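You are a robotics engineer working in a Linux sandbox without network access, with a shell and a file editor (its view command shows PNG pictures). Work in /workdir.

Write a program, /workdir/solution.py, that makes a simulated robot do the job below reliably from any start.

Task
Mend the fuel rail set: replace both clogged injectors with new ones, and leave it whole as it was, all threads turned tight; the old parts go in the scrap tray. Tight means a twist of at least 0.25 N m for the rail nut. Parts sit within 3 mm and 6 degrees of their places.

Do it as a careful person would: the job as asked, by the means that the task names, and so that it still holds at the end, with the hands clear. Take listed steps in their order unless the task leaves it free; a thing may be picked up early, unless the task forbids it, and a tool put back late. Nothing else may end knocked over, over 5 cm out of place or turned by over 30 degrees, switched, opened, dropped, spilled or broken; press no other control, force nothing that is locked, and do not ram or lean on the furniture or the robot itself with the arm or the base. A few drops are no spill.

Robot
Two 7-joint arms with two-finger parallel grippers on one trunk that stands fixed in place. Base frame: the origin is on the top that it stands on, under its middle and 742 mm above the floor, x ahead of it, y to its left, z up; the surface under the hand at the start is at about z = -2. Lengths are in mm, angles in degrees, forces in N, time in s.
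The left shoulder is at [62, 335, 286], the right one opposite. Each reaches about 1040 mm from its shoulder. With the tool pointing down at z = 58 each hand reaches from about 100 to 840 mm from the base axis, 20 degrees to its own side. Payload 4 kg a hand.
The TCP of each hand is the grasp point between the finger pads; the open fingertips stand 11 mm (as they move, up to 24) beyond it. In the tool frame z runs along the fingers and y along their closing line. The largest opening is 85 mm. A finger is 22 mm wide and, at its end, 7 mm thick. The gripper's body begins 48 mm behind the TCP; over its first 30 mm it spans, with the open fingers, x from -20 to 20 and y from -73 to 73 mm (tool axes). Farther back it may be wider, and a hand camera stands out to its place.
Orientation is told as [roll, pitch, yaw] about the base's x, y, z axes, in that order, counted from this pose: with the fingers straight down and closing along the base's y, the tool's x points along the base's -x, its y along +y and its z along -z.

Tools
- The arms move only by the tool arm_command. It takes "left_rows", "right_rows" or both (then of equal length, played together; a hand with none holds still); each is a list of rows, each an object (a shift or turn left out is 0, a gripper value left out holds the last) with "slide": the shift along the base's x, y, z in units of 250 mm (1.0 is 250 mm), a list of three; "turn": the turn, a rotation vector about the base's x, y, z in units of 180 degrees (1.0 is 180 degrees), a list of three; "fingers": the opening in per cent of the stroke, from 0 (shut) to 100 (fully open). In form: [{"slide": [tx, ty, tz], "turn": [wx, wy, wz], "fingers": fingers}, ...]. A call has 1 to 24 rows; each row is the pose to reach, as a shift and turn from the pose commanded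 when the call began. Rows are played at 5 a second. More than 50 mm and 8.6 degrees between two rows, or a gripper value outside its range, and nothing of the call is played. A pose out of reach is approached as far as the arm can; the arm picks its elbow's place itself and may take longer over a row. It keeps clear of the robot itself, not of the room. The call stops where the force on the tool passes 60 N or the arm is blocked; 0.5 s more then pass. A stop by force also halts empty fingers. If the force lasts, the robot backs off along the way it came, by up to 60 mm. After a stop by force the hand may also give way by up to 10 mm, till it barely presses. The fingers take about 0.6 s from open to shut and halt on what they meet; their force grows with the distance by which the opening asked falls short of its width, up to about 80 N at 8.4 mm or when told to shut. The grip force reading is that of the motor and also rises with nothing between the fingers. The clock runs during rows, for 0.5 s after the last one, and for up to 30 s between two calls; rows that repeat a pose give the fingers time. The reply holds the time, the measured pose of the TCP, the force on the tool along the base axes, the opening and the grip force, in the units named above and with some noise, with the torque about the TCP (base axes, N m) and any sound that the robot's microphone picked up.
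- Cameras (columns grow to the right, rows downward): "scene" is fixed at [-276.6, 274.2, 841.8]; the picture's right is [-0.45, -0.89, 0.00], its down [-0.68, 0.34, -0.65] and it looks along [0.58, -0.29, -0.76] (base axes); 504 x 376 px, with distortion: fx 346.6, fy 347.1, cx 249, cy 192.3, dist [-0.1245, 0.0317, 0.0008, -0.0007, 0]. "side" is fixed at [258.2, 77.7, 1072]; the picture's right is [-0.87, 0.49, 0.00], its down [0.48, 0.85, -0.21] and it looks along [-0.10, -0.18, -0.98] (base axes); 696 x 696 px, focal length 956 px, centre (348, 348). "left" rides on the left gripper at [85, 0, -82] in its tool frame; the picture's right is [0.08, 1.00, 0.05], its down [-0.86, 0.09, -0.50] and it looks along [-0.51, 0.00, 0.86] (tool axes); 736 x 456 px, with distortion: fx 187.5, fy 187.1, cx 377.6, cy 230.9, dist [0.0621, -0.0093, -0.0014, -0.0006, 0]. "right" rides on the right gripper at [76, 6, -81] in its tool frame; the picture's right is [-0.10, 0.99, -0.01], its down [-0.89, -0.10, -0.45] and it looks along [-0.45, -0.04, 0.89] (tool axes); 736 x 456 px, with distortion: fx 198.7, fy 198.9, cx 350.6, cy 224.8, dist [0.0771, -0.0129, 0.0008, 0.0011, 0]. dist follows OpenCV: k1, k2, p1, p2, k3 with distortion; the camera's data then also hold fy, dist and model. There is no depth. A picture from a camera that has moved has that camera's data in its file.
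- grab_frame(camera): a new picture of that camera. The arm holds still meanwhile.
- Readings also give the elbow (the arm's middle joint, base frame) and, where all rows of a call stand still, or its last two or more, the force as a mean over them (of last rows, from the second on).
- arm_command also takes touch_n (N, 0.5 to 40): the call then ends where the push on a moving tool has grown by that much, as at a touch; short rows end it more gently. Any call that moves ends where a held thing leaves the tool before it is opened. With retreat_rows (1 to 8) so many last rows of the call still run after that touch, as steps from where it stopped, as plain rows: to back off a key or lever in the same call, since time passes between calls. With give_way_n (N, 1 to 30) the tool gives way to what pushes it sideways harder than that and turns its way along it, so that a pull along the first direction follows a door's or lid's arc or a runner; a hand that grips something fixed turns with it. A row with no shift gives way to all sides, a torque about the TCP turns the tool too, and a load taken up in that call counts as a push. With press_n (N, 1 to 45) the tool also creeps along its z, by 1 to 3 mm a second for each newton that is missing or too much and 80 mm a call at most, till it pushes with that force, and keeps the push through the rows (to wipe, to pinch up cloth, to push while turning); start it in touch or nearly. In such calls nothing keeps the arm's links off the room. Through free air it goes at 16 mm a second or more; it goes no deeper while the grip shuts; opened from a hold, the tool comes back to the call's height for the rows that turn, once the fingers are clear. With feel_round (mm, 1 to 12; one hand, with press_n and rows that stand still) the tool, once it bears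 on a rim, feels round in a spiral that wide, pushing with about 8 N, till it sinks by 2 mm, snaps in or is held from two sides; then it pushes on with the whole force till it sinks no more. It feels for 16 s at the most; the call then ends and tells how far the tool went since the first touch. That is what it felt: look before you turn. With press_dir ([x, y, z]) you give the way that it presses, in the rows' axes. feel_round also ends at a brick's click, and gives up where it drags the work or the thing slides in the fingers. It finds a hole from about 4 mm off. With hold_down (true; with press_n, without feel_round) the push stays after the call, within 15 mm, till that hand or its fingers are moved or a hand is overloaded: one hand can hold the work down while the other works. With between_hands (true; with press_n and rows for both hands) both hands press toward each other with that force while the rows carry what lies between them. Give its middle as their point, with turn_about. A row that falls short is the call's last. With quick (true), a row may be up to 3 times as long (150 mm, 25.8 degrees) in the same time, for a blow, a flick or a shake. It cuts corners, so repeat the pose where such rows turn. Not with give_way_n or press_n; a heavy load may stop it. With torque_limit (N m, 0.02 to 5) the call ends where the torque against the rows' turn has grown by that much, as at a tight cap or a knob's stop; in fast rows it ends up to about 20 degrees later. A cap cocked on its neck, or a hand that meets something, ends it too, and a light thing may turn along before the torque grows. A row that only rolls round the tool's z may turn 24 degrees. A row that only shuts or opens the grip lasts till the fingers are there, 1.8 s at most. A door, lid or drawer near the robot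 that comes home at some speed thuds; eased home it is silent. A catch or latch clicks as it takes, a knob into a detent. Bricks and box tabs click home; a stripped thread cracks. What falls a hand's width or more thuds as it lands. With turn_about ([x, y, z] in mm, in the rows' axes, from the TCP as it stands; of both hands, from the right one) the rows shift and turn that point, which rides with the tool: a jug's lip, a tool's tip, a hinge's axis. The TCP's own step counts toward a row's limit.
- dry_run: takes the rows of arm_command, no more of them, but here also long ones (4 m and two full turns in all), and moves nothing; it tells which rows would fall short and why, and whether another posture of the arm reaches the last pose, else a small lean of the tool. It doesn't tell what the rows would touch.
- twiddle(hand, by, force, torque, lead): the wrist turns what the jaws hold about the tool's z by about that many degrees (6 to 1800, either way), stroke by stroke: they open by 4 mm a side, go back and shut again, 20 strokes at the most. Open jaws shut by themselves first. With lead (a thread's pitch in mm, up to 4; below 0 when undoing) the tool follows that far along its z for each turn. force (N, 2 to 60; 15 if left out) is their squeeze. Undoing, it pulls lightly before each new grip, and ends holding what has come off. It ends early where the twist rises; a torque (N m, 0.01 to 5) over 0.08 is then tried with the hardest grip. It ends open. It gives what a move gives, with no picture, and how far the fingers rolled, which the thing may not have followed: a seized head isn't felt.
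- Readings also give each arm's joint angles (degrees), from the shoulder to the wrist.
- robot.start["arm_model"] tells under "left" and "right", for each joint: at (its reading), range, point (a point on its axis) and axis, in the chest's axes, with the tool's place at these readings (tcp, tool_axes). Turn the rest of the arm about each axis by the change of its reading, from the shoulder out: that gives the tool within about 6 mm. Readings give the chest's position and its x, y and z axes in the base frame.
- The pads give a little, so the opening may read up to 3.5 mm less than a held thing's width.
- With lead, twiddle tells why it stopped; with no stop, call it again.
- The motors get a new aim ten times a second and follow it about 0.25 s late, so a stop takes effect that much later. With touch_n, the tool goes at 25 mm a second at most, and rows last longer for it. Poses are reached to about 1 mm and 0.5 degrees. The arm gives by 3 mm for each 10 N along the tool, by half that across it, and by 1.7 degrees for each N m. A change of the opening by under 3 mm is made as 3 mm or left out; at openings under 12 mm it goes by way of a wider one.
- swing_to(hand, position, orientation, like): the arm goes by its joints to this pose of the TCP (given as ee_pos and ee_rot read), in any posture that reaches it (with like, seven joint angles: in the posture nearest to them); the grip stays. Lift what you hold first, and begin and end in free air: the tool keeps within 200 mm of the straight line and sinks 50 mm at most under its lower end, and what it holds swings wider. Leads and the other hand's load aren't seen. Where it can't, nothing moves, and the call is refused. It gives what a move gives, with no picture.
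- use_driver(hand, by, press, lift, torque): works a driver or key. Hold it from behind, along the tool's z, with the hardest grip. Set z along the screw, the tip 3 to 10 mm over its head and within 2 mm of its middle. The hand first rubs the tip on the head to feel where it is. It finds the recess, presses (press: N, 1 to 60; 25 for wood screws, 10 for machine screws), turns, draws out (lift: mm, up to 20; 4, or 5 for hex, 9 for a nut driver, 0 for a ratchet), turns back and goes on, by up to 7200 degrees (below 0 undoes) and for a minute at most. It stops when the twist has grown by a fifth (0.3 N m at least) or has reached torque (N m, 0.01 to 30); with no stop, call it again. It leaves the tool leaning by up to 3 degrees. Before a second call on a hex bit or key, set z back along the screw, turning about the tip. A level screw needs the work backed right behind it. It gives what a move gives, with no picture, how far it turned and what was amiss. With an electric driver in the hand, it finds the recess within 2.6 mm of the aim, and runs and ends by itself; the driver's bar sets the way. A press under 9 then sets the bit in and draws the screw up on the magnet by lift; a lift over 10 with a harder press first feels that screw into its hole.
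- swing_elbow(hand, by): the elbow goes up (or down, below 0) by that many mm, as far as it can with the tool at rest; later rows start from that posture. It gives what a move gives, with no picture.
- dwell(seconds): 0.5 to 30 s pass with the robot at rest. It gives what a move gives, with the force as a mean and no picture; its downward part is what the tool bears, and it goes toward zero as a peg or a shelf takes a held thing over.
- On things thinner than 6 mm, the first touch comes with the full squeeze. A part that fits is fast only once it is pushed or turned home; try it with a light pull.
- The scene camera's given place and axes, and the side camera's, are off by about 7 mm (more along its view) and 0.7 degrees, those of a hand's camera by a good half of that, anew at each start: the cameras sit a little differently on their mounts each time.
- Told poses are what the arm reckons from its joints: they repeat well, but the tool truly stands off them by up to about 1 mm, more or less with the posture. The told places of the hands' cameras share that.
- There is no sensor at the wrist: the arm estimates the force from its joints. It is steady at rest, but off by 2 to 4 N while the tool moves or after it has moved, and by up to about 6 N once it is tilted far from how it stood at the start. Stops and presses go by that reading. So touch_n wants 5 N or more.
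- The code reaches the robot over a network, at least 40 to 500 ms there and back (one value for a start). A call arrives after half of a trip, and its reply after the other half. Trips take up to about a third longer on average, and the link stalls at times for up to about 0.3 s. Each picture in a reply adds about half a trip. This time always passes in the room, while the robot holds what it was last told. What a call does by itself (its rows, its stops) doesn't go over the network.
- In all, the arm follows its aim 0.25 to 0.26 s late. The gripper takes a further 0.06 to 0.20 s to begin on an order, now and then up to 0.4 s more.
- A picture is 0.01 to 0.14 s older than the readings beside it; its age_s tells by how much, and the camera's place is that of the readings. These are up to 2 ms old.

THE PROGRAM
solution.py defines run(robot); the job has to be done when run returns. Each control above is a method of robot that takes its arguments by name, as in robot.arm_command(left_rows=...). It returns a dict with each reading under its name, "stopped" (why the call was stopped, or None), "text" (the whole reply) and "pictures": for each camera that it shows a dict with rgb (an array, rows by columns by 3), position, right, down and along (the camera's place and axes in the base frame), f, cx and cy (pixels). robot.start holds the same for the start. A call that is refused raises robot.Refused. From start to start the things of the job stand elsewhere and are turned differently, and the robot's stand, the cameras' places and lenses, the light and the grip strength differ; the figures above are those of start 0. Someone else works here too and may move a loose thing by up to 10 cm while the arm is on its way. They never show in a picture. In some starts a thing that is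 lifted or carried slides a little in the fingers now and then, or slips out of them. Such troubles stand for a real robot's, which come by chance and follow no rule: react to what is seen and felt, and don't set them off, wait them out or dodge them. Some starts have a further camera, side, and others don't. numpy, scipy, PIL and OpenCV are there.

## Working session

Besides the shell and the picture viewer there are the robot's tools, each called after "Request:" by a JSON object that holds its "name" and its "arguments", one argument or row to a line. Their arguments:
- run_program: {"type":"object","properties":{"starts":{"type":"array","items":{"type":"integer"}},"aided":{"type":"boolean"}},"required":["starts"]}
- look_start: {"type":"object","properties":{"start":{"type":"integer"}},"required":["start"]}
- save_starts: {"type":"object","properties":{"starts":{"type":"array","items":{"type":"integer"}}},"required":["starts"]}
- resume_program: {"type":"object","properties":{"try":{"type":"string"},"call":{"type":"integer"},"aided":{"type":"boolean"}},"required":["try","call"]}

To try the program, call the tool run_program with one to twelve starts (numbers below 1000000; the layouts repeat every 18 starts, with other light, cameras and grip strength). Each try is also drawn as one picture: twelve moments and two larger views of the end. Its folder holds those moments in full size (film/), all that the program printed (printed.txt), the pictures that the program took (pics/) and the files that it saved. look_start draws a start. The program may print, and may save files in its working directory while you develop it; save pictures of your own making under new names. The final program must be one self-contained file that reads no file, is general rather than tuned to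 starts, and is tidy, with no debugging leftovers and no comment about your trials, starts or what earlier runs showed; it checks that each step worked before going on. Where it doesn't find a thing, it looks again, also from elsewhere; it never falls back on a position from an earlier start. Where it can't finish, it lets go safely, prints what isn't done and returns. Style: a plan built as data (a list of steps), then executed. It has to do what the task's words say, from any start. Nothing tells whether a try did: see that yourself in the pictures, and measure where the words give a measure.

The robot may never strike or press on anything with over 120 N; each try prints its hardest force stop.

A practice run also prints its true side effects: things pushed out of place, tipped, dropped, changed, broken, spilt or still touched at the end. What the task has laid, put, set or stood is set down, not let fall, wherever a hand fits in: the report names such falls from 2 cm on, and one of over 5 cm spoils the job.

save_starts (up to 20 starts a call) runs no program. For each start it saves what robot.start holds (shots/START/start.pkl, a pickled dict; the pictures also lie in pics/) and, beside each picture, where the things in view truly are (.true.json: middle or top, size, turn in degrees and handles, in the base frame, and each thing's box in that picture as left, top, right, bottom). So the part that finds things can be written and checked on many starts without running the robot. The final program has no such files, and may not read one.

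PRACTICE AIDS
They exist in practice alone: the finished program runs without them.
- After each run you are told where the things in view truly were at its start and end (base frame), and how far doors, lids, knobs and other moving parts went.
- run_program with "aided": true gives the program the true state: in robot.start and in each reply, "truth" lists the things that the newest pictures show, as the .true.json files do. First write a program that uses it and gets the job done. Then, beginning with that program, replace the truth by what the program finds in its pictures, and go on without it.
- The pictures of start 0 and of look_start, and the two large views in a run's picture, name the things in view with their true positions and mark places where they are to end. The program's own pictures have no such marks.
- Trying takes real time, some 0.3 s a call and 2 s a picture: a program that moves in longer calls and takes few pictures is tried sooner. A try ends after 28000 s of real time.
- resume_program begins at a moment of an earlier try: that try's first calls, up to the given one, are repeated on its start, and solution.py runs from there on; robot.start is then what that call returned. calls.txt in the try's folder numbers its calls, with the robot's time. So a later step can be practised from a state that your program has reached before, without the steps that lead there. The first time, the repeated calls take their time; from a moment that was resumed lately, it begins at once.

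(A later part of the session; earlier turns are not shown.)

```bash
cd /workdir/dev && cat src/g_bench.py src/d_parts.py
```

```text
# ---------------------------------------------------------------- the bench

def find_set(views):
    """The manifold's frame and the scale of the set, from the mounted rail; None if it isn't seen."""
    rough = blue_streak(views, RAIL_HEIGHT + 20, 250)
    if rough is None:
        return None
    pose = rough[0] if rough[0].axes[0, 1] > 0 else rough[0].turned(Z * 180)

    def rail(x):
        return pose.nudged((*x[:3], 0, 0, x[3])) @ upright(-22 * x[4] * Z)

    def shape(x):
        nuts = [rail(x)(np.array([stud, 0, 32]) * x[4]) for stud in STUDS]
        return rail_outlines(rail(x), x[4], [nut + NUT * x[4] for nut in nuts])[:1] + [
            outline for nut in nuts for outline in nut_outlines(upright(nut), x[4])]

    fits = []
    for start in ((0, 0, 0, 0, scale) for scale in (0.92, 0.97, 1.02, 1.07)):
        x, shares = align(views, lambda x: shape(x + start), (8, 5, 8, 2, 0.04))
        fits.append((shares[0] + shares[1:].mean(), x + start))
    x = max(fits, key=lambda fit: fit[0])[1]
    return rail(x) @ upright(-RAIL_HEIGHT * x[4] * Z), x[4]


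def find_tray(views, table):
    """The square scrap tray's pose and half its side; None if it isn't seen."""
    chart, rim = (Chart(*WORK_AREA, table + height, 2.5) for height in (0, TRAY_HEIGHT))
    red = np.minimum(*(level.votes(views, lambda view: view.mask("red")) for level in (chart, rim)))
    for pose, (length, width) in map(rectangle, chart.patches(red > 0.55, 6000, 40000)):
        if length < 1.5 * width:
            def tray(x):
                return pose.nudged((x[0], x[1], 0, 0, 0, x[2])), (length + width) / 4 + x[3]

            def shape(x):
                placed, half = tray(x)
                return [("red", [placed(box((-half, half), (-half, half), (0, TRAY_HEIGHT)))], [])]

            return tray(align(views, shape, (8, 8, 5, 8), (8, 6, 4, 3, 3))[0])
    return None


def find_holder(views, frame, scale):
    """The parts of the spares holder, a black plate with two pale sockets beside the manifold, if it is seen."""
    places = frame(box(np.r_[-360:-190:3, 190:360:3], np.arange(-90, 90, 3), (0,)))
    plate = np.vstack([box((-19, 19), np.linspace(-54, 54, 6), (4,)), box((-8, 8), (-54, 54), (4,))])
    sockets = np.vstack([lathe((21, 10.5), sides=6) + (0, y, 0) for y in (-32, 32)])
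    around = np.vstack([box((-29, 29), np.linspace(-54, 54, 4), (0,)), box((-12, 12), (-64, 64), (0,))])
    pale, dark = (offsets * scale @ frame.axes.T for offsets in (np.vstack([sockets, around]), plate))
    contrasts = contrast(views, places, pale, dark)
    if contrasts.max() < 0.35:
        return []

    def holder(x):
        return Pose(places[contrasts.argmax()] + (*x, 0), frame.axes).place(HOLDER, scale)

    def shape(x):
        plate, *sockets = holder(x)
        return [("dark", [plate], sockets), ("light", sockets, [])]

    return holder(align(views, shape, (3, 3), (3, 2.5, 2))[0])


def find_leaflet(views, frame):
    """The space that the leaflet takes up behind the manifold, from print that two views both show.

    If too little of it is matched, that is all the space in which it may stand.
    """
    sheet = frame @ Pose(180 * Y, turn(X * (90 - LEAFLET_LEAN)))
    grid = sheet(Chart((-450, 450), (0, 340), 0, 1.0).points)
    sift, features, points = cv2.SIFT_create(contrastThreshold=0.02), [], []
    for view in views:
        pixels = view.project(grid)
        clear = cv2.erode(np.uint8(sample(view.clear, pixels) > 0.99), np.ones((9, 9)))
        spots, descriptors = sift.detectAndCompute(np.uint8(sample(view.tint("light"), pixels).clip(0, 255)), clear)
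        if len(spots) > 2:
            rays = unit([grid[round(spot.pt[1]), round(spot.pt[0])] - view.camera.at for spot in spots])
            features.append((view.camera.at, rays, descriptors))
    for (eye, rays, descriptors), (other_eye, other_rays, others) in itertools.combinations(features, 2):
        for best, second in cv2.BFMatcher().knnMatch(descriptors, others, k=2):
            a, b = rays[best.queryIdx], other_rays[best.trainIdx]
            if best.distance < 0.8 * second.distance and angle_between(a, b) > 8:
                ways = np.column_stack([a, -b, unit(np.cross(a, b))])
                along, other_along, miss = np.linalg.solve(ways, other_eye - eye)
                if abs(miss) < 6 and min(along, other_along) > 0:
                    points.append(eye + along * a)
    points = np.array([point for point in points if 15 < frame.local(point)[2] < 320]).reshape(-1, 3)
    best = np.zeros((0, 3))
    for yaw, foot in itertools.product(range(-24, 25), range(100, 320, 3)):
        stand = frame @ upright(foot * Y, yaw)
        local = stand.local(points)
        on_sheet = local[abs(local[:, 1] - local[:, 2] * np.tan(np.radians(LEAFLET_LEAN))) < 6]
        if len(on_sheet) > len(best):
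            best, pose = on_sheet, stand
    if len(best) < 25:
        return (frame @ upright(125 * Y))(LEAFLET * (400, 1, 1))
    left, right = np.percentile(best[:, 0], (0.5, 99.5))
    half = max((right - left) / 2 + 35, LEAFLET_WIDTH - (right - left) / 2)
    return (pose @ upright((left + right) / 2 * X))(LEAFLET * (half, 1, 1))


def plain_table(views, chart):
    """Which points of a chart the views show as bare table: even, and of the colour that most of it has."""
    def plain(view):
        logs = np.log(cv2.GaussianBlur(view.rgb, (0, 0), 1.5) + 10)
        hues = logs - logs.mean(2, keepdims=True)
        pixels = view.project(chart.points[view.shows(chart.points)]).astype(int)
        usual = np.median(hues[pixels[:, 1], pixels[:, 0]], axis=0) if len(pixels) else ORIGIN
        even = cv2.morphologyEx(logs.mean(2), cv2.MORPH_GRADIENT, np.ones((5, 5))) < 0.15
        return (even & (norm(hues - usual) < 0.08)) & view.clear

    return chart.votes(views, plain) > 0.6


def green_places(views, table):
    """Places on the table where the views agree that something green lies or stands, the likeliest first."""
    places = []
    for height in (10, 38):
        chart = Chart(*WORK_AREA, table + height, 2.5)
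        votes = chart.votes(views, lambda view: view.mask("green"))
        for level in (0.3, 0.6):
            places += [(len(patch) * level, patch.mean(0)) for patch in chart.patches(votes > level, 100, 2500)]
    chosen = []
    for _, place in sorted(places, key=lambda place: -place[0]):
        if all(norm((place - other)[:2]) > 28 for other in chosen):
            chosen.append(place)
    return chosen


def find_spares(views, table, scale):
    """The loose new injectors, the likeliest first."""
    spares = []
    for place in green_places(views, table)[:5]:
        patch = place + box((-8, 0, 8), (-8, 0, 8), (0,))
        showing = [view for view in views if sample(view.mask("green"), view.project(patch)).mean() > 0.15]
        spare = Injector(upright(place), scale, mounted=False)
        spare.pose, match = spare.find(showing, place, 30, table)
        if match > FAINT_MATCH and all(norm(spare.middle() - other.middle()) > 18 for other in spares):
            spares.append(spare)
    return spares


class Bench:
    """What is known about the table and the things on it."""

    def __init__(self, views):
        found = find_set(views)
        if found is None:
            raise Trouble("the fuel rail is not in view")
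        self.frame, self.scale = found
        self.rail = Rail(self.spot(0, RAIL_HEIGHT), self.scale)
        self.nuts = [Nut(self.spot(x, NUT_HEIGHT), self.scale) for x in STUDS]
        self.studs = [nut.pose.at for nut in self.nuts]
        self.seated = [Injector(self.spot(x, SEAT_HEIGHT), self.scale) for x in SEATS]
        self.leaflet = find_leaflet(views, self.frame)
        views = [view.without([self.leaflet] + self.rail.parts()) for view in views]
        self.clogged_seats = self.find_clogged(views)
        for seat in self.clogged_seats:
            self.seated[seat].tint = "brown"
        views = [view.without(part for injector in self.seated for part in injector.parts()) for view in views]
        self.tray, self.tray_half = find_tray(views, self.table) or (None, None)
        self.spares = find_spares(views, self.table, self.scale)[:2]
        if self.tray is None or len(self.spares) < 2:
            raise Trouble("the scrap tray or a new injector is not in view")
        views = [view.without(self.frame.place(MANIFOLD, self.scale)) for view in views]
        self.holder = find_holder(views, self.frame, self.scale)
        self.chart = Chart((60, 700), (-620, 620), self.table, 5)
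        near_set = (abs(self.frame.local(self.chart.points)[..., :2]) < (550, 380)).all(2)
        self.bare = plain_table(views, self.chart) & near_set
        self.things = [self.rail, *self.nuts, *self.seated, *self.spares]

    def find_clogged(self, views):
        """The two seats whose injectors are not green."""
        greens = np.array([injector.overlap(views) for injector in self.seated])
        order = np.argsort(greens)
        if greens[order[2]] < 0.15 + greens[order[1]]:
            raise Trouble("the clogged injectors cannot be told from the good ones")
        return sorted(order[:2])

    @property
    def table(self):
        return self.frame.at[2]

    def spot(self, x, height):
        return self.frame @ upright(np.array([x, 0, height]) * self.scale)

    def fit_to_ear(self, views, number):
        """Takes the set's height from close views of the rail's ear under a nut, and the stud's place from the nut."""
        covers = [part for nut in self.nuts for part in nut.parts()]

        def shape(x):
            return rail_outlines(self.rail.pose.nudged((0, x[0], x[1], 0, 0, x[2])), self.scale, covers)[:1]

        rise = align(views, shape, (2, 3, 0.5))[0][1] * Z
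        self.frame, self.rail.pose = self.frame.moved(rise), self.rail.pose.moved(rise)
        self.studs[number] = np.array([*self.nuts[number].pose.at[:2], self.spot(0, NUT_HEIGHT).at[2]])

    def fit_to_studs(self):
        """Takes the manifold's frame from where the studs were seen to come through the rail's ears."""
        first, second = self.studs
        self.scale = norm(second - first) / (STUDS[1] - STUDS[0])
        self.frame = upright((first + second) / 2 - NUT_HEIGHT * self.scale * Z, heading(second - first))
        self.rail.pose = self.spot(0, RAIL_HEIGHT)
        for injector, x in zip(self.seated, SEATS):
            injector.pose = injector.home = self.spot(x, SEAT_HEIGHT)
        for thing in self.things:
            thing.scale = self.scale

    def tray_parts(self):
        wall = box((self.tray_half - 6, self.tray_half), (-self.tray_half, self.tray_half), (0, TRAY_HEIGHT + 1))
        return [self.tray.turned(Z * way)(wall) for way in range(0, 360, 90)]

    def is_in_tray(self, thing):
        return abs(self.tray.local(thing.middle())[:2]).max() < self.tray_half - 8

    def parts(self, leave_out):
        """All that stands on the table."""
        things = [thing for thing in self.things if thing not in leave_out and not thing.lost]
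        return (self.frame.place(MANIFOLD, self.scale) + [self.leaflet] + self.tray_parts() + self.holder
                + [part for thing in things for part in thing.parts()])

    def lookalikes(self, thing):
        """The parts that could be taken for a thing."""
        others = [other for other in self.things if other.name == thing.name and other is not thing]
        leaflet_pictures = (3 * self.leaflet + self.leaflet.mean(0)) / 4
        fixtures = self.holder[1:] + [leaflet_pictures] if thing in self.nuts else STAND_PARTS
        return [part for other in others for part in other.parts()] + fixtures

    def free_room(self, leave_out):
        """A function that tells how far points are from anything that is not bare table."""
        def cells(points):
            return ((points - self.chart.points[0, 0]) / self.chart.step)[..., 1::-1]

        free = np.pad(np.uint8(self.bare)[1:-1, 1:-1], 1)
        for part in self.parts(leave_out) + STAND_PARTS:
            paint(free, cells(part), 0)
        room = cv2.distanceTransform(free, cv2.DIST_L2, 5) * self.chart.step
        return lambda points: sample(room, cells(points))

    def hazard(self, points):
        """How hard it is to fetch what falls at these points: most among the runners and behind them."""
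        x, y, height = self.frame.local(points).T
        from_runners = np.hypot((abs(x) - 130).clip(0), (20 - y).clip(0))
        cramped = np.exp(-self.free_room(self.things)(points) / 25)
        return (0.2 + 0.4 * cramped + np.exp(-from_runners / 50)) * (1 + height / 300)
# ---------------------------------------------------------------- the parts' shapes

# The manifold's frame: on the table between the studs, x along the row, y toward the plenum.
SEATS, STUDS = (-108, -36, 36, 108), (-158, 158)
SEAT_HEIGHT, RAIL_HEIGHT, NUT_HEIGHT, STUD_TOP = 45.4, 100.0, 131.0, 143.0
MANIFOLD = ([box((-176, 176), (-25, 25), (0, 42)), rod((-130, 103, 38), (125, 103, 38), 27),
             box((124, 130), (75, 131), (0, 68))]
            + [rod((x, 0, 43), (x, 0, 58), 14) for x in SEATS]
            + [rod((x, 26, 24), (x, 84, 40), 15) for x in SEATS]
            + [part + (x, 0, 0) for x in STUDS for part in (
                box((-20, 20), (-50, 50), (0, 4)), box((-6, 6), (-45, 45), (4, 8)),
                rod((0, 0, 43), (0, 0, 126), 10), rod((0, 0, 126), (0, 0, STUD_TOP), 3))])

# The rail, from the middle of its cups' rims.
RAIL_TUBE = np.vstack([box((-129, 129), (-11, 11), (13, 29)), box((-129, 129), (-9, 9), (31,))])
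RAIL_EARS = [part for x in STUDS for part in (box((0.81 * x, x), (-7.8, 7.8), (26, 31)),
                                              lathe((26, 11), (31, 11)) + (x, 0, 0))]
RAIL_CUPS = [lathe((0, 10.3), (13, 10.3)) + (x, 0, 0) for x in SEATS]
RAIL_VALVE = [lathe((31, 6.5), (35.5, 6.5), sides=6), lathe((35.5, 4.7), (45.5, 4.7))]
RAIL = [RAIL_TUBE, *RAIL_EARS, *RAIL_CUPS, *RAIL_VALVE]

# A nut, from the boss on its underside. Its faces are told by their rims and holes,
# and by rings that lie in the hole, on the face, inside the rim and outside it.
NUT = lathe((0, 8.7), (3.5, 12.5), (15, 12.5))
NUT_EDGES = {1: [("any", lathe((15, 11.8))), ("dark", lathe((15, 4.1)))],
             -1: [("any", lathe((3.5, 12))), ("dark", lathe((0, 4.1)))]}
NUT_RINGS = {1: lathe((15, 2.5), (15, 8), (15, 10), (15, 14), sides=16),
             -1: lathe((0, 2.5), (0, 6.7), (3.5, 10.5), (3.5, 14.5), sides=16)}

# Points on a nut's side as seen from its x, and points just beside it.
NUT_ARC = np.array([turn(Z * way) @ (12.5, 0, 0) for way in (-59, -31, -10, 10, 31, 59)])
NUT_SIDE = [np.vstack([NUT_ARC + 5.5 * Z, NUT_ARC + 9.5 * Z, NUT_ARC + 13.5 * Z, NUT_ARC[1:-1] / 2 + 1.5 * Z]),
            np.vstack([NUT_ARC + 17.5 * Z, NUT_ARC[::5] + 1.5 * Z, NUT_ARC[1:-1] / 2 - 2.5 * Z,
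                       box((0,), (-15, 15), (5.5, 9.5, 13.5))])]

# An injector, from the tip of its nozzle, with the connector toward -y.
CONNECTOR = Pose(46.0 * Z, turn(X * 23.5))
INJECTOR_BODY = [lathe((23, 9.9), (50.8, 9.9), (54, 7.5)), CONNECTOR(box((-6.9, 6.9), (-19, -6), (-4.4, 4.4)))]
INJECTOR_ENDS = [lathe((0.5, 5), (3, 6.5), (13.5, 6.5)), lathe((13.5, 8.9), (23, 8.9)),
                 lathe((54, 6.4), (61, 6.4), (64, 4.3))]
INJECTOR_RINGS = [lathe((7.8, 6.8)), lathe((59.5, 6.7))]
INJECTOR_SOCKET = [CONNECTOR(box((-5.5, 5.5), (-19.4, -18.4), (-4, 4)))]
INJECTOR = INJECTOR_BODY + INJECTOR_ENDS

# The spares holder, from the table under its middle.
HOLDER = [box((-24, 24), (-59, 59), (0, 4))] + [lathe((4, 14), (21, 14)) + (0, y, 0) for y in (-32, 32)]

TRAY_HEIGHT, TRAY_SIDES = 36.0, (112, 150)

# The leaflet's stand, from the middle of its front edge; x runs from -1 to 1 over its width.
LEAFLET = np.vstack([box((-1, 1), (-8, 215), (0,)), box((-1, 1), (150, 215), (297,))])
LEAFLET_LEAN, LEAFLET_WIDTH = 28.0, 430.0
```

```bash
cd /workdir/dev && cat src/f_things.py
```

```text
# ---------------------------------------------------------------- the loose things

WORK_AREA = (-80, 760), (-680, 680)
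FAINT_MATCH, GOOD_MATCH = 0.3, 0.55
FIXED = 1e-3


@dataclass(eq=False)
class Grasp:
    """A way to take a thing. `laying` are the tool's axes for setting it down again, unless it then points down.

    Held by its "top" a thing can be mounted, by its "side" handed over; if the hold is "awkward", only set down.
    """
    tool: Pose
    width: float
    hold: str = "top"
    cost: float = 0.0
    laying: np.ndarray = None


def above_table(tool, width, table):
    """A tool pose, drawn back as far as the opened fingertips need to clear the table."""
    lowest = tool(box((-11, 11), (-width / 2 - 13, width / 2 + 13), (fingertip(width),)))[:, 2].min()
    return tool.backed(max(0, table + 1.5 - lowest) / max(-tool.axes[2, 2], 0.1))


@dataclass(eq=False)
class Thing:
    """A loose part with its pose as last seen or left. `home` is where `taker` took it off the set."""
    pose: Pose
    scale: float
    mounted: bool = True
    lost: bool = False
    home: Pose = None
    taker: Hand = None

    slides, sure_outlines = (FIXED, 3, FIXED, FIXED), 2

    def parts(self, pose=None):
        return (pose or self.pose).place(self.shape, self.scale)

    def middle(self, pose=None):
        return (pose or self.pose)(self.middle_height * self.scale * Z)

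    def centred(self, middle, axes):
        """The pose with these axes in which its middle is at a point."""
        return Pose(middle, axes).backed(self.middle_height * self.scale)

    def nudged(self, pose, change):
        """A pose shifted and turned about the thing's middle, in its own axes."""
        pose = Pose(self.middle(pose), pose.axes).nudged(change)
        return self.centred(pose.at, pose.axes)

    def top_grasp(self, facing, pose=None, lean=0):
        """The grasp along the thing's own z, or leaning off it, with the camera toward this heading in its frame."""
        width = self.top_width * self.scale
        tips = from_above((self.tip_height * self.scale + abs(lean) / 12) * Z, facing).nudged((0, 0, 0, 0, lean, 0))
        tool = (pose or self.pose) @ tips.backed(fingertip(width))
        return Grasp(tool, width, cost=abs(lean) / 6, laying=tool.axes if lean else None)

    def grasps(self, table):
        if self.pose.axes[2, 2] > 0.7:
            return [self.top_grasp(facing) for facing in self.facings]
        return self.lying_grasps(table)

    def homes(self):
        """The poses in which it may go back on the set."""
        return [self.home]

    def find(self, views, near, reach, table):
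        """The pose round a place in which it matches the views best, and how well, from 0 to 1."""
        fits = [fit for fit in self.fits(views, near, reach, table) if -8 < self.middle(fit[0])[2] - table < 175]
        return max(fits, key=lambda fit: fit[1], default=(self.pose, 0.0))

    def seen_at(self, pose):
        """Takes a sighting, unless it only confirms where a hand has left the thing, which is known more exactly."""
        if self.lost or norm(np.vstack(self.parts(pose)) - np.vstack(self.parts())).max() > self.sight_error:
            self.pose, self.lost = pose, False

    def fit_in_hand(self, views, grip):
        """Refines the thing's pose in a hand from views that are given in the tool frame."""
        pivot = upright((fingertip(self.top_width) - 4) * Z)
        spreads, count, offsets = (*self.slides, 0.3, FIXED), self.sure_outlines, (0,)
        if len(views) > 1:
            spreads, count, offsets = (2, 2, 5, self.slides[3], 0.3, 3), None, (0, -4, 4)

        def slid(x):
            return pivot.nudged((x[0], 0, x[1], x[5], x[2], 0)) @ pivot.inverse() @ grip @ upright(ORIGIN, x[3])

        fits = []
        for aside, sunk, tilt in itertools.product(offsets, (0, 3.5, 7), offsets):
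            start = (aside, sunk, 0, 0, 0, 2 * tilt)
            x, shares = align(views, lambda x: self.outlines(slid(x + start).moved(x[4] * Y))[:count], spreads)
            fits.append((shares.mean() - norm(start) / 200, x + start))
        return slid(max(fits, key=lambda fit: fit[0])[1])


def nut_outlines(pose, scale, face=1):
    return [(tint, [pose(edge * scale)], []) for tint, edge in NUT_EDGES[face]]


def dark_spots(view):
    """The pixels in the middle of small dark spots, the darkest first."""
    light = np.log(view.tint("light") + 10)
    depth = np.max([cv2.GaussianBlur(light, (0, 0), 2 * size) - cv2.GaussianBlur(light, (0, 0), size)
                    for size in (1, 1.8, 3.2, 5)], axis=0)
    peaks = (depth == cv2.dilate(depth, np.ones((9, 9)))) & (depth > 0.08) & (view.clear > 0)
    return np.argwhere(peaks)[np.argsort(-depth[peaks]), ::-1]


def knurling(views, places):
    """For each place with nothing green near, how many times more speckled all views are there than just beside it."""
    ratios, (disc, ring) = [], lathe(*((0, radius) for radius in (3, 6, 9, 18, 21, 24)), sides=12).reshape(2, 3, 12, 3)
    for view in views:
        speckle = np.sqrt(cv2.cornerMinEigenVal(np.log(view.tint("light") + 10), 3).clip(0))
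        inner = sample(speckle * view.clear, view.project(places[:, None, None] + disc)).mean(1)
        around = view.project(places[:, None, None] + ring)
        outer = sample(np.where(view.empty, speckle, 1), around).max(1).min(1)
        ratio = np.percentile(inner, 25, axis=1) / (outer + sample(view.mask("green"), around).max((1, 2)) + 0.004)
        ratios.append(ratio * sample(view.empty, view.project(places)))
    return np.min(ratios, axis=0)


class Nut(Thing):
    name, shape, facings = "nut", [NUT], dict.fromkeys(range(0, 360, 20), 0)
    middle_height, tip_height, top_width, sight_error = 7.5, 2.5, 24.6, 3.5
    twist = 0.0

    def homes(self):
        return [upright(self.home.at, yaw) for yaw in self.facings]

    def outlines(self, pose):
        return nut_outlines(pose, self.scale)

    def likeness(self, views, middles, axes):
        """For each place, how much the views show a nut there: a dark hole in an even face with a sharp rim."""
        total = np.zeros(len(middles))
        for view, (side, rings) in itertools.product(views, NUT_RINGS.items()):
            facing = unit(view.camera.at - middles) @ axes[:, 2] * side > 0.25
            pixels = view.project(middles[facing, None] + self.centred(ORIGIN, axes)(rings * self.scale))
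            hole, face, inner, outer = np.split(np.log(sample(view.tint("light"), pixels) + 10), 4, axis=1)
            rim = np.minimum(abs(inner - outer), 0.5).mean(1)
            depth = np.minimum(np.median(face, axis=1) - hole.mean(1), 0.6)
            total[facing] += (rim + depth - 2 * face.std(1)).clip(0) * (sample(view.clear, pixels) > 0.99).all(1)
        return total

    def lying_flat(self, views, middle):
        """Its pose round this middle. With its boss up, the rim lies lower than the hole, and the face is uneven."""
        def hole(x):
            return [("dark", [top + x + lathe((0, 4.1)) * self.scale], [])]

        def rim(x):
            return [("any", [top + lathe((-1.75 - x[0], 11.9)) * self.scale], [])]

        half = self.middle_height * self.scale * Z
        top = middle + half
        top = top + align(views, hole, (2, 2, 2), (4, 3, 2))[0]
        step = 1.75 + align(views, rim, (4,), (2.5, 2.5, 2.5))[0][0]
        fan = np.multiply.outer(np.linspace(6.5, 10, 8) * self.scale, [turn(Z * way) @ X for way in range(-50, 51, 10)])
        lights = [sample(view.tint("light"), view.project(upright(top, heading(view.camera.at - top))(fan)))
                  for view in views]
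        unevenness = np.ptp(np.log(np.add(lights, 10)), axis=1).mean(1).min()
        return self.centred(top - half, DOWN if step + 15 * unevenness > 3.2 else np.eye(3))

    def fit_on_edge(self, views, middle):
        """Its pose round this middle in which its bright side stands out most, and how well that matches."""
        def placed(middle, yaw, up=Z):
            return self.centred(middle, axes_from(turn(Z * yaw) @ X, up))

        middles, yaws = middle + box(range(-10, 11), range(-10, 11), (-2, 0, 2)), range(0, 360, 6)
        contrasts = np.zeros((len(yaws), len(middles)))
        for view in views:
            light = np.log(view.tint("light") + 10)
            light += 0.3 * cv2.morphologyEx(light, cv2.MORPH_GRADIENT, np.ones((3, 3)))
            for row, yaw in zip(contrasts, yaws):
                on, off = (sample(light, view.project(middles[:, None] + points))
                           for points in placed(ORIGIN, yaw, view.camera.at - middle).place(NUT_SIDE, self.scale))
                row += (on.mean(1) - off.mean(1) - 0.6 * (on.std(1) + off.std(1))) / len(views)
        way, place = np.unravel_index(contrasts.argmax(), contrasts.shape)
        speckle = knurling(views, middles[place] + box((-4, 0, 4), (-4, 0, 4), (0,))).max()
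        return placed(middles[place], yaws[way]), min(speckle / 5.5, 0.535 + contrasts.max() / 4)

    def fit(self, views, pose):
        if abs(pose.axes[2, 2]) < 0.5:
            return self.fit_on_edge(views, self.middle(pose))
        face = 1 if pose.axes[2, 2] > 0 else -1
        x, shares = align(views, lambda x: nut_outlines(pose.moved(x), self.scale, face), (2, 2, 2), (4, 3, 2.5, 2.5))
        return pose.moved(x), shares.mean()

    def proven_fit(self, views, pose):
        """A fit as lying flat that counts as far as each view shows a nut's face there."""
        pose, match = self.fit(views, pose if self.mounted else self.lying_flat(views, self.middle(pose)))
        likeness = [self.likeness([view], self.middle(pose)[None], pose.axes) for view in views]
        return pose, match * np.clip(2 * np.array(likeness), 0, 1).mean()

    def fits(self, views, near, reach, table):
        """Fits close by, wherever a hole may be seen, and on its edge at the most speckled spot."""
        holes, half = [dark_spots(view)[:150] for view in views], self.middle_height * self.scale
        flat = np.vstack([view.hit(spots, table + height) - half * Z for view, spots in zip(views, holes) if len(spots)
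                          for height in np.arange(9, 170, 2.5)] + [near])
        flat, guesses = flat[norm((flat - near)[:, :2]) <= reach], []
        close_by = near + box(np.arange(-9, 10), np.arange(-9, 10), np.arange(-10, 11, 2))
        for middles, axes in ((close_by, np.eye(3)), (flat, np.eye(3)), (flat, DOWN)):
            likeness = self.likeness(views, middles, axes)
            for _ in range(2):
                middle = middles[likeness.argmax()]
                guesses += [self.centred(middle, axes)] * bool(likeness.max() > 0.2)
                likeness[norm(middles - middle) < 20] = 0
        spots = Chart.around((*near[:2], table + 12), reach + 1, 4).points.reshape(-1, 3)
        on_edge = self.fit_on_edge(views, spots[knurling(views, spots).argmax()])
        return [self.proven_fit(views, pose) for pose in guesses] + [on_edge]

    def grasps(self, table):
        """One that is not upright is rolled that way as it is set down; from a cramped place it is only taken out."""
        axis, width = self.pose.axes[:, 2], self.top_width * self.scale
        face = round(axis[2] * 0.75)
        grasps, roll = (super().grasps(table), 0) if face > 0 else ([], 72 if face else 48)
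        ways = range(0, 360, 20) if face else [heading(axis)]
        leans = -24, -12, 0, 12, 24, 32, 40
        for way, (facing, least, most), lean in itertools.product(ways, ((0, -40, 32), (180, -32, 40)), leans):
            ahead, across = turn(Z * way).T[:2]
            tool = from_above(self.middle() - ahead * lean / 6, way + facing).turned(across * lean)
            tool = above_table(tool.backed(fingertip(width) - 6), width, table)
            if roll and least + roll <= lean <= most:
                rolled = tool.turned(across * -roll)
                grasps.append(Grasp(tool, width, "awkward", max(lean, roll - lean) / 30, rolled.axes))
            grasps += [Grasp(tool @ upright((aside, 0, -3)), width, "awkward", 8 + abs(aside) / 7, tool.axes)
                       for aside in (-7, 0, 7)]
        return grasps


def rail_outlines(pose, scale, covers=()):
    valve = pose.place(RAIL_VALVE, scale)
    return [("blue", pose.place([RAIL_TUBE, *RAIL_EARS, *RAIL_CUPS], scale), [*valve, *covers]), ("any", valve, [])]


def blue_streak(views, height, shortest):
    """The middle and direction of the long blue patch at this height, and its length; None without one."""
    chart = Chart(*WORK_AREA, height, 2.5)
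    blue = cv2.dilate(np.uint8(chart.votes(views, lambda view: view.mask("blue")) > 0.55), np.ones((7, 7)))
    for pose, (length, width) in map(rectangle, chart.patches(blue, 16 * shortest)):
        if length > shortest and width < max(70, length / 4.5):
            return pose, length
    return None


class Rail(Thing):
    name, shape, facings = "rail", RAIL, {0: 0, 180: 0}
    middle_height, tip_height, top_width, sight_error = 22.0, 8.0, 22.0, 5.0

    def outlines(self, pose):
        return rail_outlines(pose, self.scale)

    def overlap(self, views, pose):
        return overlap(views, *self.outlines(pose)[0])

    def fit(self, views, pose):
        """Where it comes out nearly level, on its cups or on its side, it is fitted as level."""
        def refined(pose, turns, *reaches):
            x, shares = align(views, lambda x: self.outlines(self.nudged(pose, x)), (8, 5, 5, *turns), *reaches)
            return self.nudged(pose, x), shares

        pose, shares = refined(pose, (10, 3, 3), (12, 8, 6, 4, 3, 2.5))
        upward = np.round(pose.axes[2] * 0.6)
        if upward.any() and abs(pose.axes[2, 0]) < 0.04 and angle_between(pose.axes[2], upward) < 12:
            level = self.centred(self.middle(pose), turn(np.degrees(np.cross(pose.axes @ upward, Z))) @ pose.axes)
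            pose, shares = refined(level, FIXED + 2 * abs(upward))
        return pose, 0.6 * self.overlap(views, pose) + shares @ (0.3, 0.1)

    def fits(self, views, near, reach, table):
        """Fits from where it was, and from the ends of the blue streak in each view and in all of them together."""
        way, sightings = self.pose.axes[:, 0], []
        for view, streak in ((view, blue_streak([view], near[2], 140)) for view in views):
            if streak:
                pose, length = streak
                way = pose.axes[:, 0] * np.copysign(1, pose.axes[:, 0] @ way)
                sightings.append([(view, pose.at + end * way * length / 2) for end in (-1, 1)])
        guesses = []
        for group in [[ends] for ends in sightings] + [sightings] * (len(sightings) > 1):
            first, last = map(crossing, zip(*group))
            along, spare = unit(last - first), norm(last - first) / 2 - 178 * self.scale
            axes = axes_from(along, Z)[:, (2, 0, 1)]
            guesses += [self.centred((first + last) / 2 + shift * along, axes @ turn(X * roll))
                        for roll in range(0, 360, 90) for shift in (-spare, 0, spare)]
        guesses.sort(key=lambda pose: -self.overlap(views, pose))
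        likeliest = max((self.fit(views, pose) for pose in [self.pose] + guesses[:3]), key=lambda fit: fit[1])
        rolled = [self.nudged(likeliest[0], (0, 0, 0, roll, 0, 0)) for roll in (90, 180, 270)]
        return [likeliest] + [self.fit(views, pose) for pose in rolled]

    def lying_grasps(self, table):
        """Across the tube, between two cups or over one, so that its middle stays free for the other hand."""
        down = self.pose.axes[:, 1] * np.copysign(1, -self.pose.axes[2, 1])
        grasps = []
        for (x, low, cost), end, facing in itertools.product(((36, 0, 0), (72, 13, 0.5)), (-1, 1), (-1, 1)):
            width = (31 - low) * self.scale
            spot = self.pose(np.array([end * x, 0, (31 + low) / 2]) * self.scale)
            tool = Pose(spot, axes_from(down, self.pose.axes[:, 0] * facing))
            grasps.append(Grasp(above_table(tool.backed(fingertip(width) - 8), width, table), width, "side", cost))
        return grasps


@dataclass(eq=False)
class Injector(Thing):
    tint: str = "green"

    name, shape, facings = "injector", INJECTOR, {facing: (wrap(facing + 90) / 60) ** 2 for facing in range(0, 360, 15)}
    middle_height, tip_height, top_width, sight_error = 39.0, 55.0, 12.8, 0.0
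    slides, sure_outlines = (FIXED, 3, 5, 10), 1

    def outlines(self, pose):
        body, ends = pose.place(INJECTOR_BODY, self.scale), pose.place(INJECTOR_ENDS, self.scale)
        return [(self.tint, body, ends + pose.place(INJECTOR_SOCKET, self.scale)), ("any", ends, body),
                ("line", pose.place(INJECTOR_RINGS, self.scale), body + ends)]

    def overlap(self, views, pose=None):
        return overlap(views, *self.outlines(pose or self.pose)[0])

    def fit(self, views, pose):
        """Where it comes out nearly upright, it is taken to stand."""
        x, shares = align(views, lambda x: self.outlines(self.nudged(pose, x)), (4, 4, 4, 5, 5, 20))
        pose = self.nudged(pose, x)
        if angle_between(pose.axes[:, 2], Z) < 5:
            pose = self.centred(self.middle(pose), turn(Z * heading(pose.axes[:, 0])))
        return pose, 0.6 * self.overlap(views, pose) + shares @ (0.2, 0.1, 0.1)

    def best_fits(self, views, guesses, count):
        """Fits from so many of the likeliest guesses that differ clearly."""
        different = []
        for guess in sorted(guesses, key=lambda pose: -self.overlap(views, pose)):
            if len(different) < count and all(norm(guess.way_to(other)[1]) > 35 for other in different):
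                different.append(guess)
        return [self.fit(views, guess) for guess in different]

    def rolled_fits(self, views, pose):
        return self.best_fits(views, [pose @ upright(ORIGIN, roll) for roll in range(0, 360, 15)], 2)

    def fits(self, views, near, reach, table):
        """Fits at the nearest patch of its colour, whichever way it lies or stands there."""
        chart, sightings = Chart.around(near, reach + 30, 1.5), []
        for view in views:
            patches = chart.patches(chart.votes([view], lambda view: view.mask(self.tint)) > 0.5, 150, 2500)
            middles = [patch.mean(0) for patch in patches if norm(patch.mean(0) - near) < reach]
            sightings += [(view, middle) for middle in sorted(middles, key=lambda middle: norm(middle - near))[:1]]
        if not sightings:
            return []
        middle, rests = crossing(sightings), [turn(Y * 90) @ turn(Z * roll) for roll in (10, 170, 270)] + [np.eye(3)]
        turned = [turn(Z * yaw) @ rest for yaw in range(0, 360, 15) for rest in rests]
        fits = self.best_fits(views, [self.centred(middle + 2 * axes[:, 1], axes) for axes in turned], 4)
        likeliest = max(fits, key=lambda fit: fit[1])[0]
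        return fits + [fit for end_for_end in (0, 180)
                       for fit in self.rolled_fits(views, self.nudged(likeliest, (0, 0, 0, 0, end_for_end, 0)))]

    def grasps(self, table):
        """A seated one may also be taken at a lean, which lets an arm get at it from close by."""
        leans = (-9, 9) if self.mounted else ()
        return super().grasps(table) + [self.top_grasp(facing, lean=lean) for facing in self.facings for lean in leans]

    def lying_grasps(self, table):
        """Across the nozzle end or, where that is cramped, elsewhere."""
        axis = self.pose.axes[:, 2]
        across, grasps = unit(np.cross(axis, Z)), []
        down, levelling = np.cross(axis, across), tilted(self.pose.axes, 90) @ self.pose.axes.T
        for (hold, height, width, closing, cost), pitch, lean, facing in itertools.product(
                [("side", 12, 17.8, across, 0), ("side", 17.5, 19.8, across, 0.7),
                 ("awkward", 62, 12.8, across, 0.5), ("awkward", 32, 63.5, axis, 0.5)],
                (0, -13, 13, -26, 26, -39, 39), (0, -9, 9), (-1, 1)):
            along = np.cross(closing, down)
            axes = turn(along * lean) @ turn(closing * pitch) @ axes_from(down, along * facing)
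            spot, width = self.pose((height + 0.12 * pitch * (closing is across)) * self.scale * Z), width * self.scale
            tool = above_table(Pose(spot, axes).backed(fingertip(width) - 8), width, table)
            grasps.append(Grasp(tool, width, hold, cost + (pitch / 30) ** 2 + (lean / 8) ** 2, levelling @ axes))
        return grasps
```

```bash
cd /workdir/runs && ls -d 046* && for r in 046_start62 046_start59 046_start57; do echo == $r; cat $r/printed.txt | cut -c1-200 | tail -25; done; cat /workdir/dev/e22.py; cat /workdir/dev/dbg.py
```

```text
046_start54
046_start55
046_start56
046_start57
046_start58
046_start59
046_start60
046_start61
046_start62
046_start63
046_start64
046_start65
== 046_start62
Trouble in the step 'take off the second rail nut': the nut slipped out of the right hand.
Trouble in the step 'scrap the second clogged injector': the injector slipped out of the right hand.
Trouble in the step 'fit the first new injector': the injector slipped out of the right hand.
Trouble in the step 'screw the first rail nut on tight': the nut slipped out of the left hand.
Trouble in the step 'screw the first rail nut on tight': the nut is nowhere to be seen.
Trouble in the step 'screw the first rail nut on tight': the nut is nowhere to be seen.
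Trouble in the step 'screw the first rail nut on tight': the nut is nowhere to be seen.
Trouble in the step 'screw the first rail nut on tight': the nut is nowhere to be seen.
Trouble in the step 'screw the first rail nut on tight': the nut slipped out of the left hand.
A rail nut has taken a twist of 0.37 N m.
Trouble in the step 'screw the second rail nut on tight': the nut slipped out of the right hand.
Trouble in the step 'screw the second rail nut on tight': the nut is nowhere to be seen.
Trouble in the step 'screw the second rail nut on tight': the nut is nowhere to be seen.
A rail nut has taken a twist of 0.28 N m.
The fuel rail set is mended.
== 046_start59
Trouble in the step 'take off the first rail nut': the nut slipped out of the left hand.
Trouble in the step 'take off the second rail nut': the nut slipped out of the right hand.
Trouble in the step 'take off the second rail nut': the nut is no longer where it was.
Trouble in the step 'scrap the first clogged injector': the injector slipped out of the left hand.
Trouble in the step 'scrap the second clogged injector': the injector slipped out of the left hand.
Trouble in the step 'scrap the second clogged injector': there is no pose with room enough.
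Trouble in the step 'scrap the second clogged injector': the injector slipped out of the right hand.
Trouble in the step 'scrap the second clogged injector': the fingers did not shut on the injector.
Trouble in the step 'scrap the second clogged injector': there is no pose with room enough.
Trouble in the step 'scrap the second clogged injector': there is no pose with room enough.
Trouble in the step 'scrap the second clogged injector': there is no pose with room enough.
Trouble in the step 'scrap the second clogged injector': there is no pose with room enough.
Not done: scrap the second clogged injector; fit the first new injector; fit the second new injector; put the rail back; screw the first rail nut on tight; screw the second rail nut on tight.
== 046_start57
Trouble in the step 'take off the second rail nut': the nut slipped out of the right hand.
Trouble in the step 'scrap the second clogged injector': the injector slipped out of the right hand.
Trouble in the step 'scrap the second clogged injector': there is no pose with room enough.
Trouble in the step 'scrap the second clogged injector': there is no pose with room enough.
A rail nut has taken a twist of 0.59 N m.
Trouble in the step 'screw the second rail nut on tight': the nut slipped out of the right hand.
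A rail nut has taken a twist of 1.02 N m.
The fuel rail set is mended.
# practice: drop the load on purpose now and then
_rng = np.random.default_rng(1); _D = dict(n={}, seeded=False)
_cmd = Hand.command
def _dropping(self, rows, **k):
    if not _D['seeded']: globals()['_rng'] = np.random.default_rng(int(abs(self.pose.at).sum() * 10)); _D['seeded'] = True
    if self.held and _s._getframe(2).f_code.co_name == 'travel' and len(rows) > 6 and _rng.random() < _P[self.held.name] and _D['n'].get(_S['tag'], 0) < 1:
        _D['n'][_S['tag']] = 1; n = int(_rng.integers(1, len(rows) - 1)); rows = [dict(r) for r in rows[:n + 1]]
        rows[n - 1]['fingers'] = (self.gap + 8) / .85; rows += [dict(rows[-1], fingers=0.0)] + [dict(rows[-1])] * 2
        log('DROP', self.held.name); rows = rows[:24]
    return _cmd(self, rows, **k)
Hand.command = _dropping
_P = dict(nut=.6, injector=.25, rail=.2)

# ---- dev instrumentation
import builtins as _b, pickle as _p, time as _t, sys as _s
np.set_printoptions(precision=2, suppress=True, linewidth=220)
_log = open('log.txt', 'w'); _S = dict(t=0, n=0, calls=0, truth=None)
def log(*a): _b.print('%6.1f #%d' % (_S['t'], _S['calls']), *a, file=_log, flush=True)
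def print(*a): log('PRINT', *a); _b.print(*a)
def _who(k=2):
    f = _s._getframe(k); names = []
    while f and len(names) < 3:
        if not f.f_code.co_name.startswith(('_', '<')) and f.f_code.co_name not in ('command',): names.append(f.f_code.co_name)
        f = f.f_back
    return '<'.join(names)
def _rd(r): return {k: x for k, x in r.items() if k.startswith(('left_', 'right_'))}
class _Spy:
    def __init__(s, r): s.r = r; s.start = r.start; s.Refused = r.Refused; _S['truth'] = r.start.get('truth'); [p.update(readings=_rd(r.start)) for p in r.start['pictures'].values()]
    def __getattr__(s, n):
        def _f(**k):
            r = getattr(s.r, n)(**k); _S['calls'] += 1; _S['t'] = r.get('t', _S['t'])
            if n == 'grab_frame':
                _S['truth'] = r.get('truth'); r['pictures'][k['camera']]['readings'] = _rd(_S['w'].hands[0].readings); return r
            if n == 'dry_run':
                if 'every row' not in r['text']: log('   dry', _who(), r['text'][:200].replace('\n', ' | '))
                return r
            for h in ('left', 'right'):
                if h + '_rows' in k or k.get('hand') == h:
                    extra = [l[:110] for l in r['text'].split('\n') if not l.startswith(('left_', 'right_', 'chest', 't:', 'left joints', 'right joints'))]
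                    log('  ', h[0].upper(), _who(), np.array(r[h + '_ee_pos']), np.array(r[h + '_ee_rot']), 'g', r[h + '_finger_gap'], 'F', np.round(r[h + '_contact_force']).astype(int), 'T', r[h + '_wrist_torque'][2], 'q', np.round(r[h + '_joint angles']).astype(int), *extra)
            return r
        return _f
_view = Hand.look
def _pp(P): return P and (P.at, P.axes)
def _saving_view(self, picture=None):
    picture = picture or self.robot.grab_frame(camera=self.name)['pictures'][self.name]
    v = _view(self, picture); _S['n'] += 1; w = _S.get('w')
    d = dict(picture); d['rgb'] = cv2.imencode('.png', np.asarray(picture['rgb']))[1]
    _p.dump(dict(pic=d, hand=self.name, gap=self.gap, mount=_pp(self.mount), corr=_pp(self.correction), who=_who(), tag=_S.get('tag'), truth=_S['truth'], call=_S['calls'],
                 held={h.name: (h.held.name, _pp(h.grip)) for h in (w.hands if w else []) if h.held}, bench=w and w.bench and (_pp(w.bench.frame), w.bench.scale, [(t.name, _pp(t.pose)) for t in w.bench.things]), lost=w and w.bench and [t.lost for t in w.bench.things],
                 readings=picture['readings']), open('v%03d.pkl' % _S['n'], 'wb'))
    log('   view', _S['n'], self.name, _who())
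    return v
def look(self, picture=None): return _saving_view(self, picture)
Hand.look = look
def _cmp(thing, pose):
    if pose is None: return 'NONE'
    kind = thing.name.split()[-1]
    c = pose(np.array({'nut': (0, 0, 7.5), 'rail': (0, 0, 23), 'injector': (0, -5, 32)}[kind]) * thing.scale)
    T = [t for t in _S['truth'] or [] if t['name'].endswith(kind)]
    out = '%s yaw %.1f tilt %.1f' % (c.round(1), heading(pose.axes[:, 0]), angle_between(pose.axes[:, 2], Z))
    if T: t = min(T, key=lambda t: norm(c - t['centre'])); out += ' | err %s yaw %s tilt %s' % ((c - t['centre']).round(1), t['yaw'], t['tilt'])
    return out
def _watch(cls, name):
    f = getattr(cls, name)
    def _g(self, *a, **k):
        t = _t.process_time(); _S['deep'] = _S.get('deep', 0) + 1
        try: r = f(self, *a, **k)
        finally: _S['deep'] -= 1
        if _S['deep']: return r
        if name == 'fit_in_hand':
            h = _s._getframe(1).f_locals.get('taker') or _s._getframe(1).f_locals.get('self')
            log('SEE', self.name, name, _cmp(self, h.pose @ r), 'grip', r.at.round(1), 'chg', *[x.round(1) for x in a[1].way_to(r)], 'cpu %.1f' % (_t.process_time() - t))
        else: log('SEE', self.name, name, 'match %.2f' % r[1], _cmp(self, r[0]), 'cpu %.1f' % (_t.process_time() - t))
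        return r
    setattr(cls, name, _g)
for _c in Thing.__subclasses__(): _watch(_c, 'find'); _watch(_c, 'fit'); _watch(_c, 'fit_in_hand')
def _step(title, f):
    def _g(w, *a):
        _S['w'] = w; _S['tag'] = title; log('STEP', title); return f(w, *a)
    return _g
_las = look_at_seat
def look_at_seat(w, inj):
    _las(w, inj); log('SEE seat', _cmp(inj, inj.pose), 'home yaw %.1f' % heading(inj.home.axes[:, 0]))
_tm = Hand.twist_met
def twist_met(h, a):
    t = _tm(h, a); log('TWIST', a, '%.2f' % t); return t
Hand.twist_met = twist_met
_run = run
def run(robot):
    PLAN[:] = [(t, _step(t, f), *a) for t, f, *a in PLAN]
    try: _run(_Spy(robot))
    except Exception:
        import traceback; log('CRASH', traceback.format_exc()); _b.print('CRASH', traceback.format_exc()[-400:])
```

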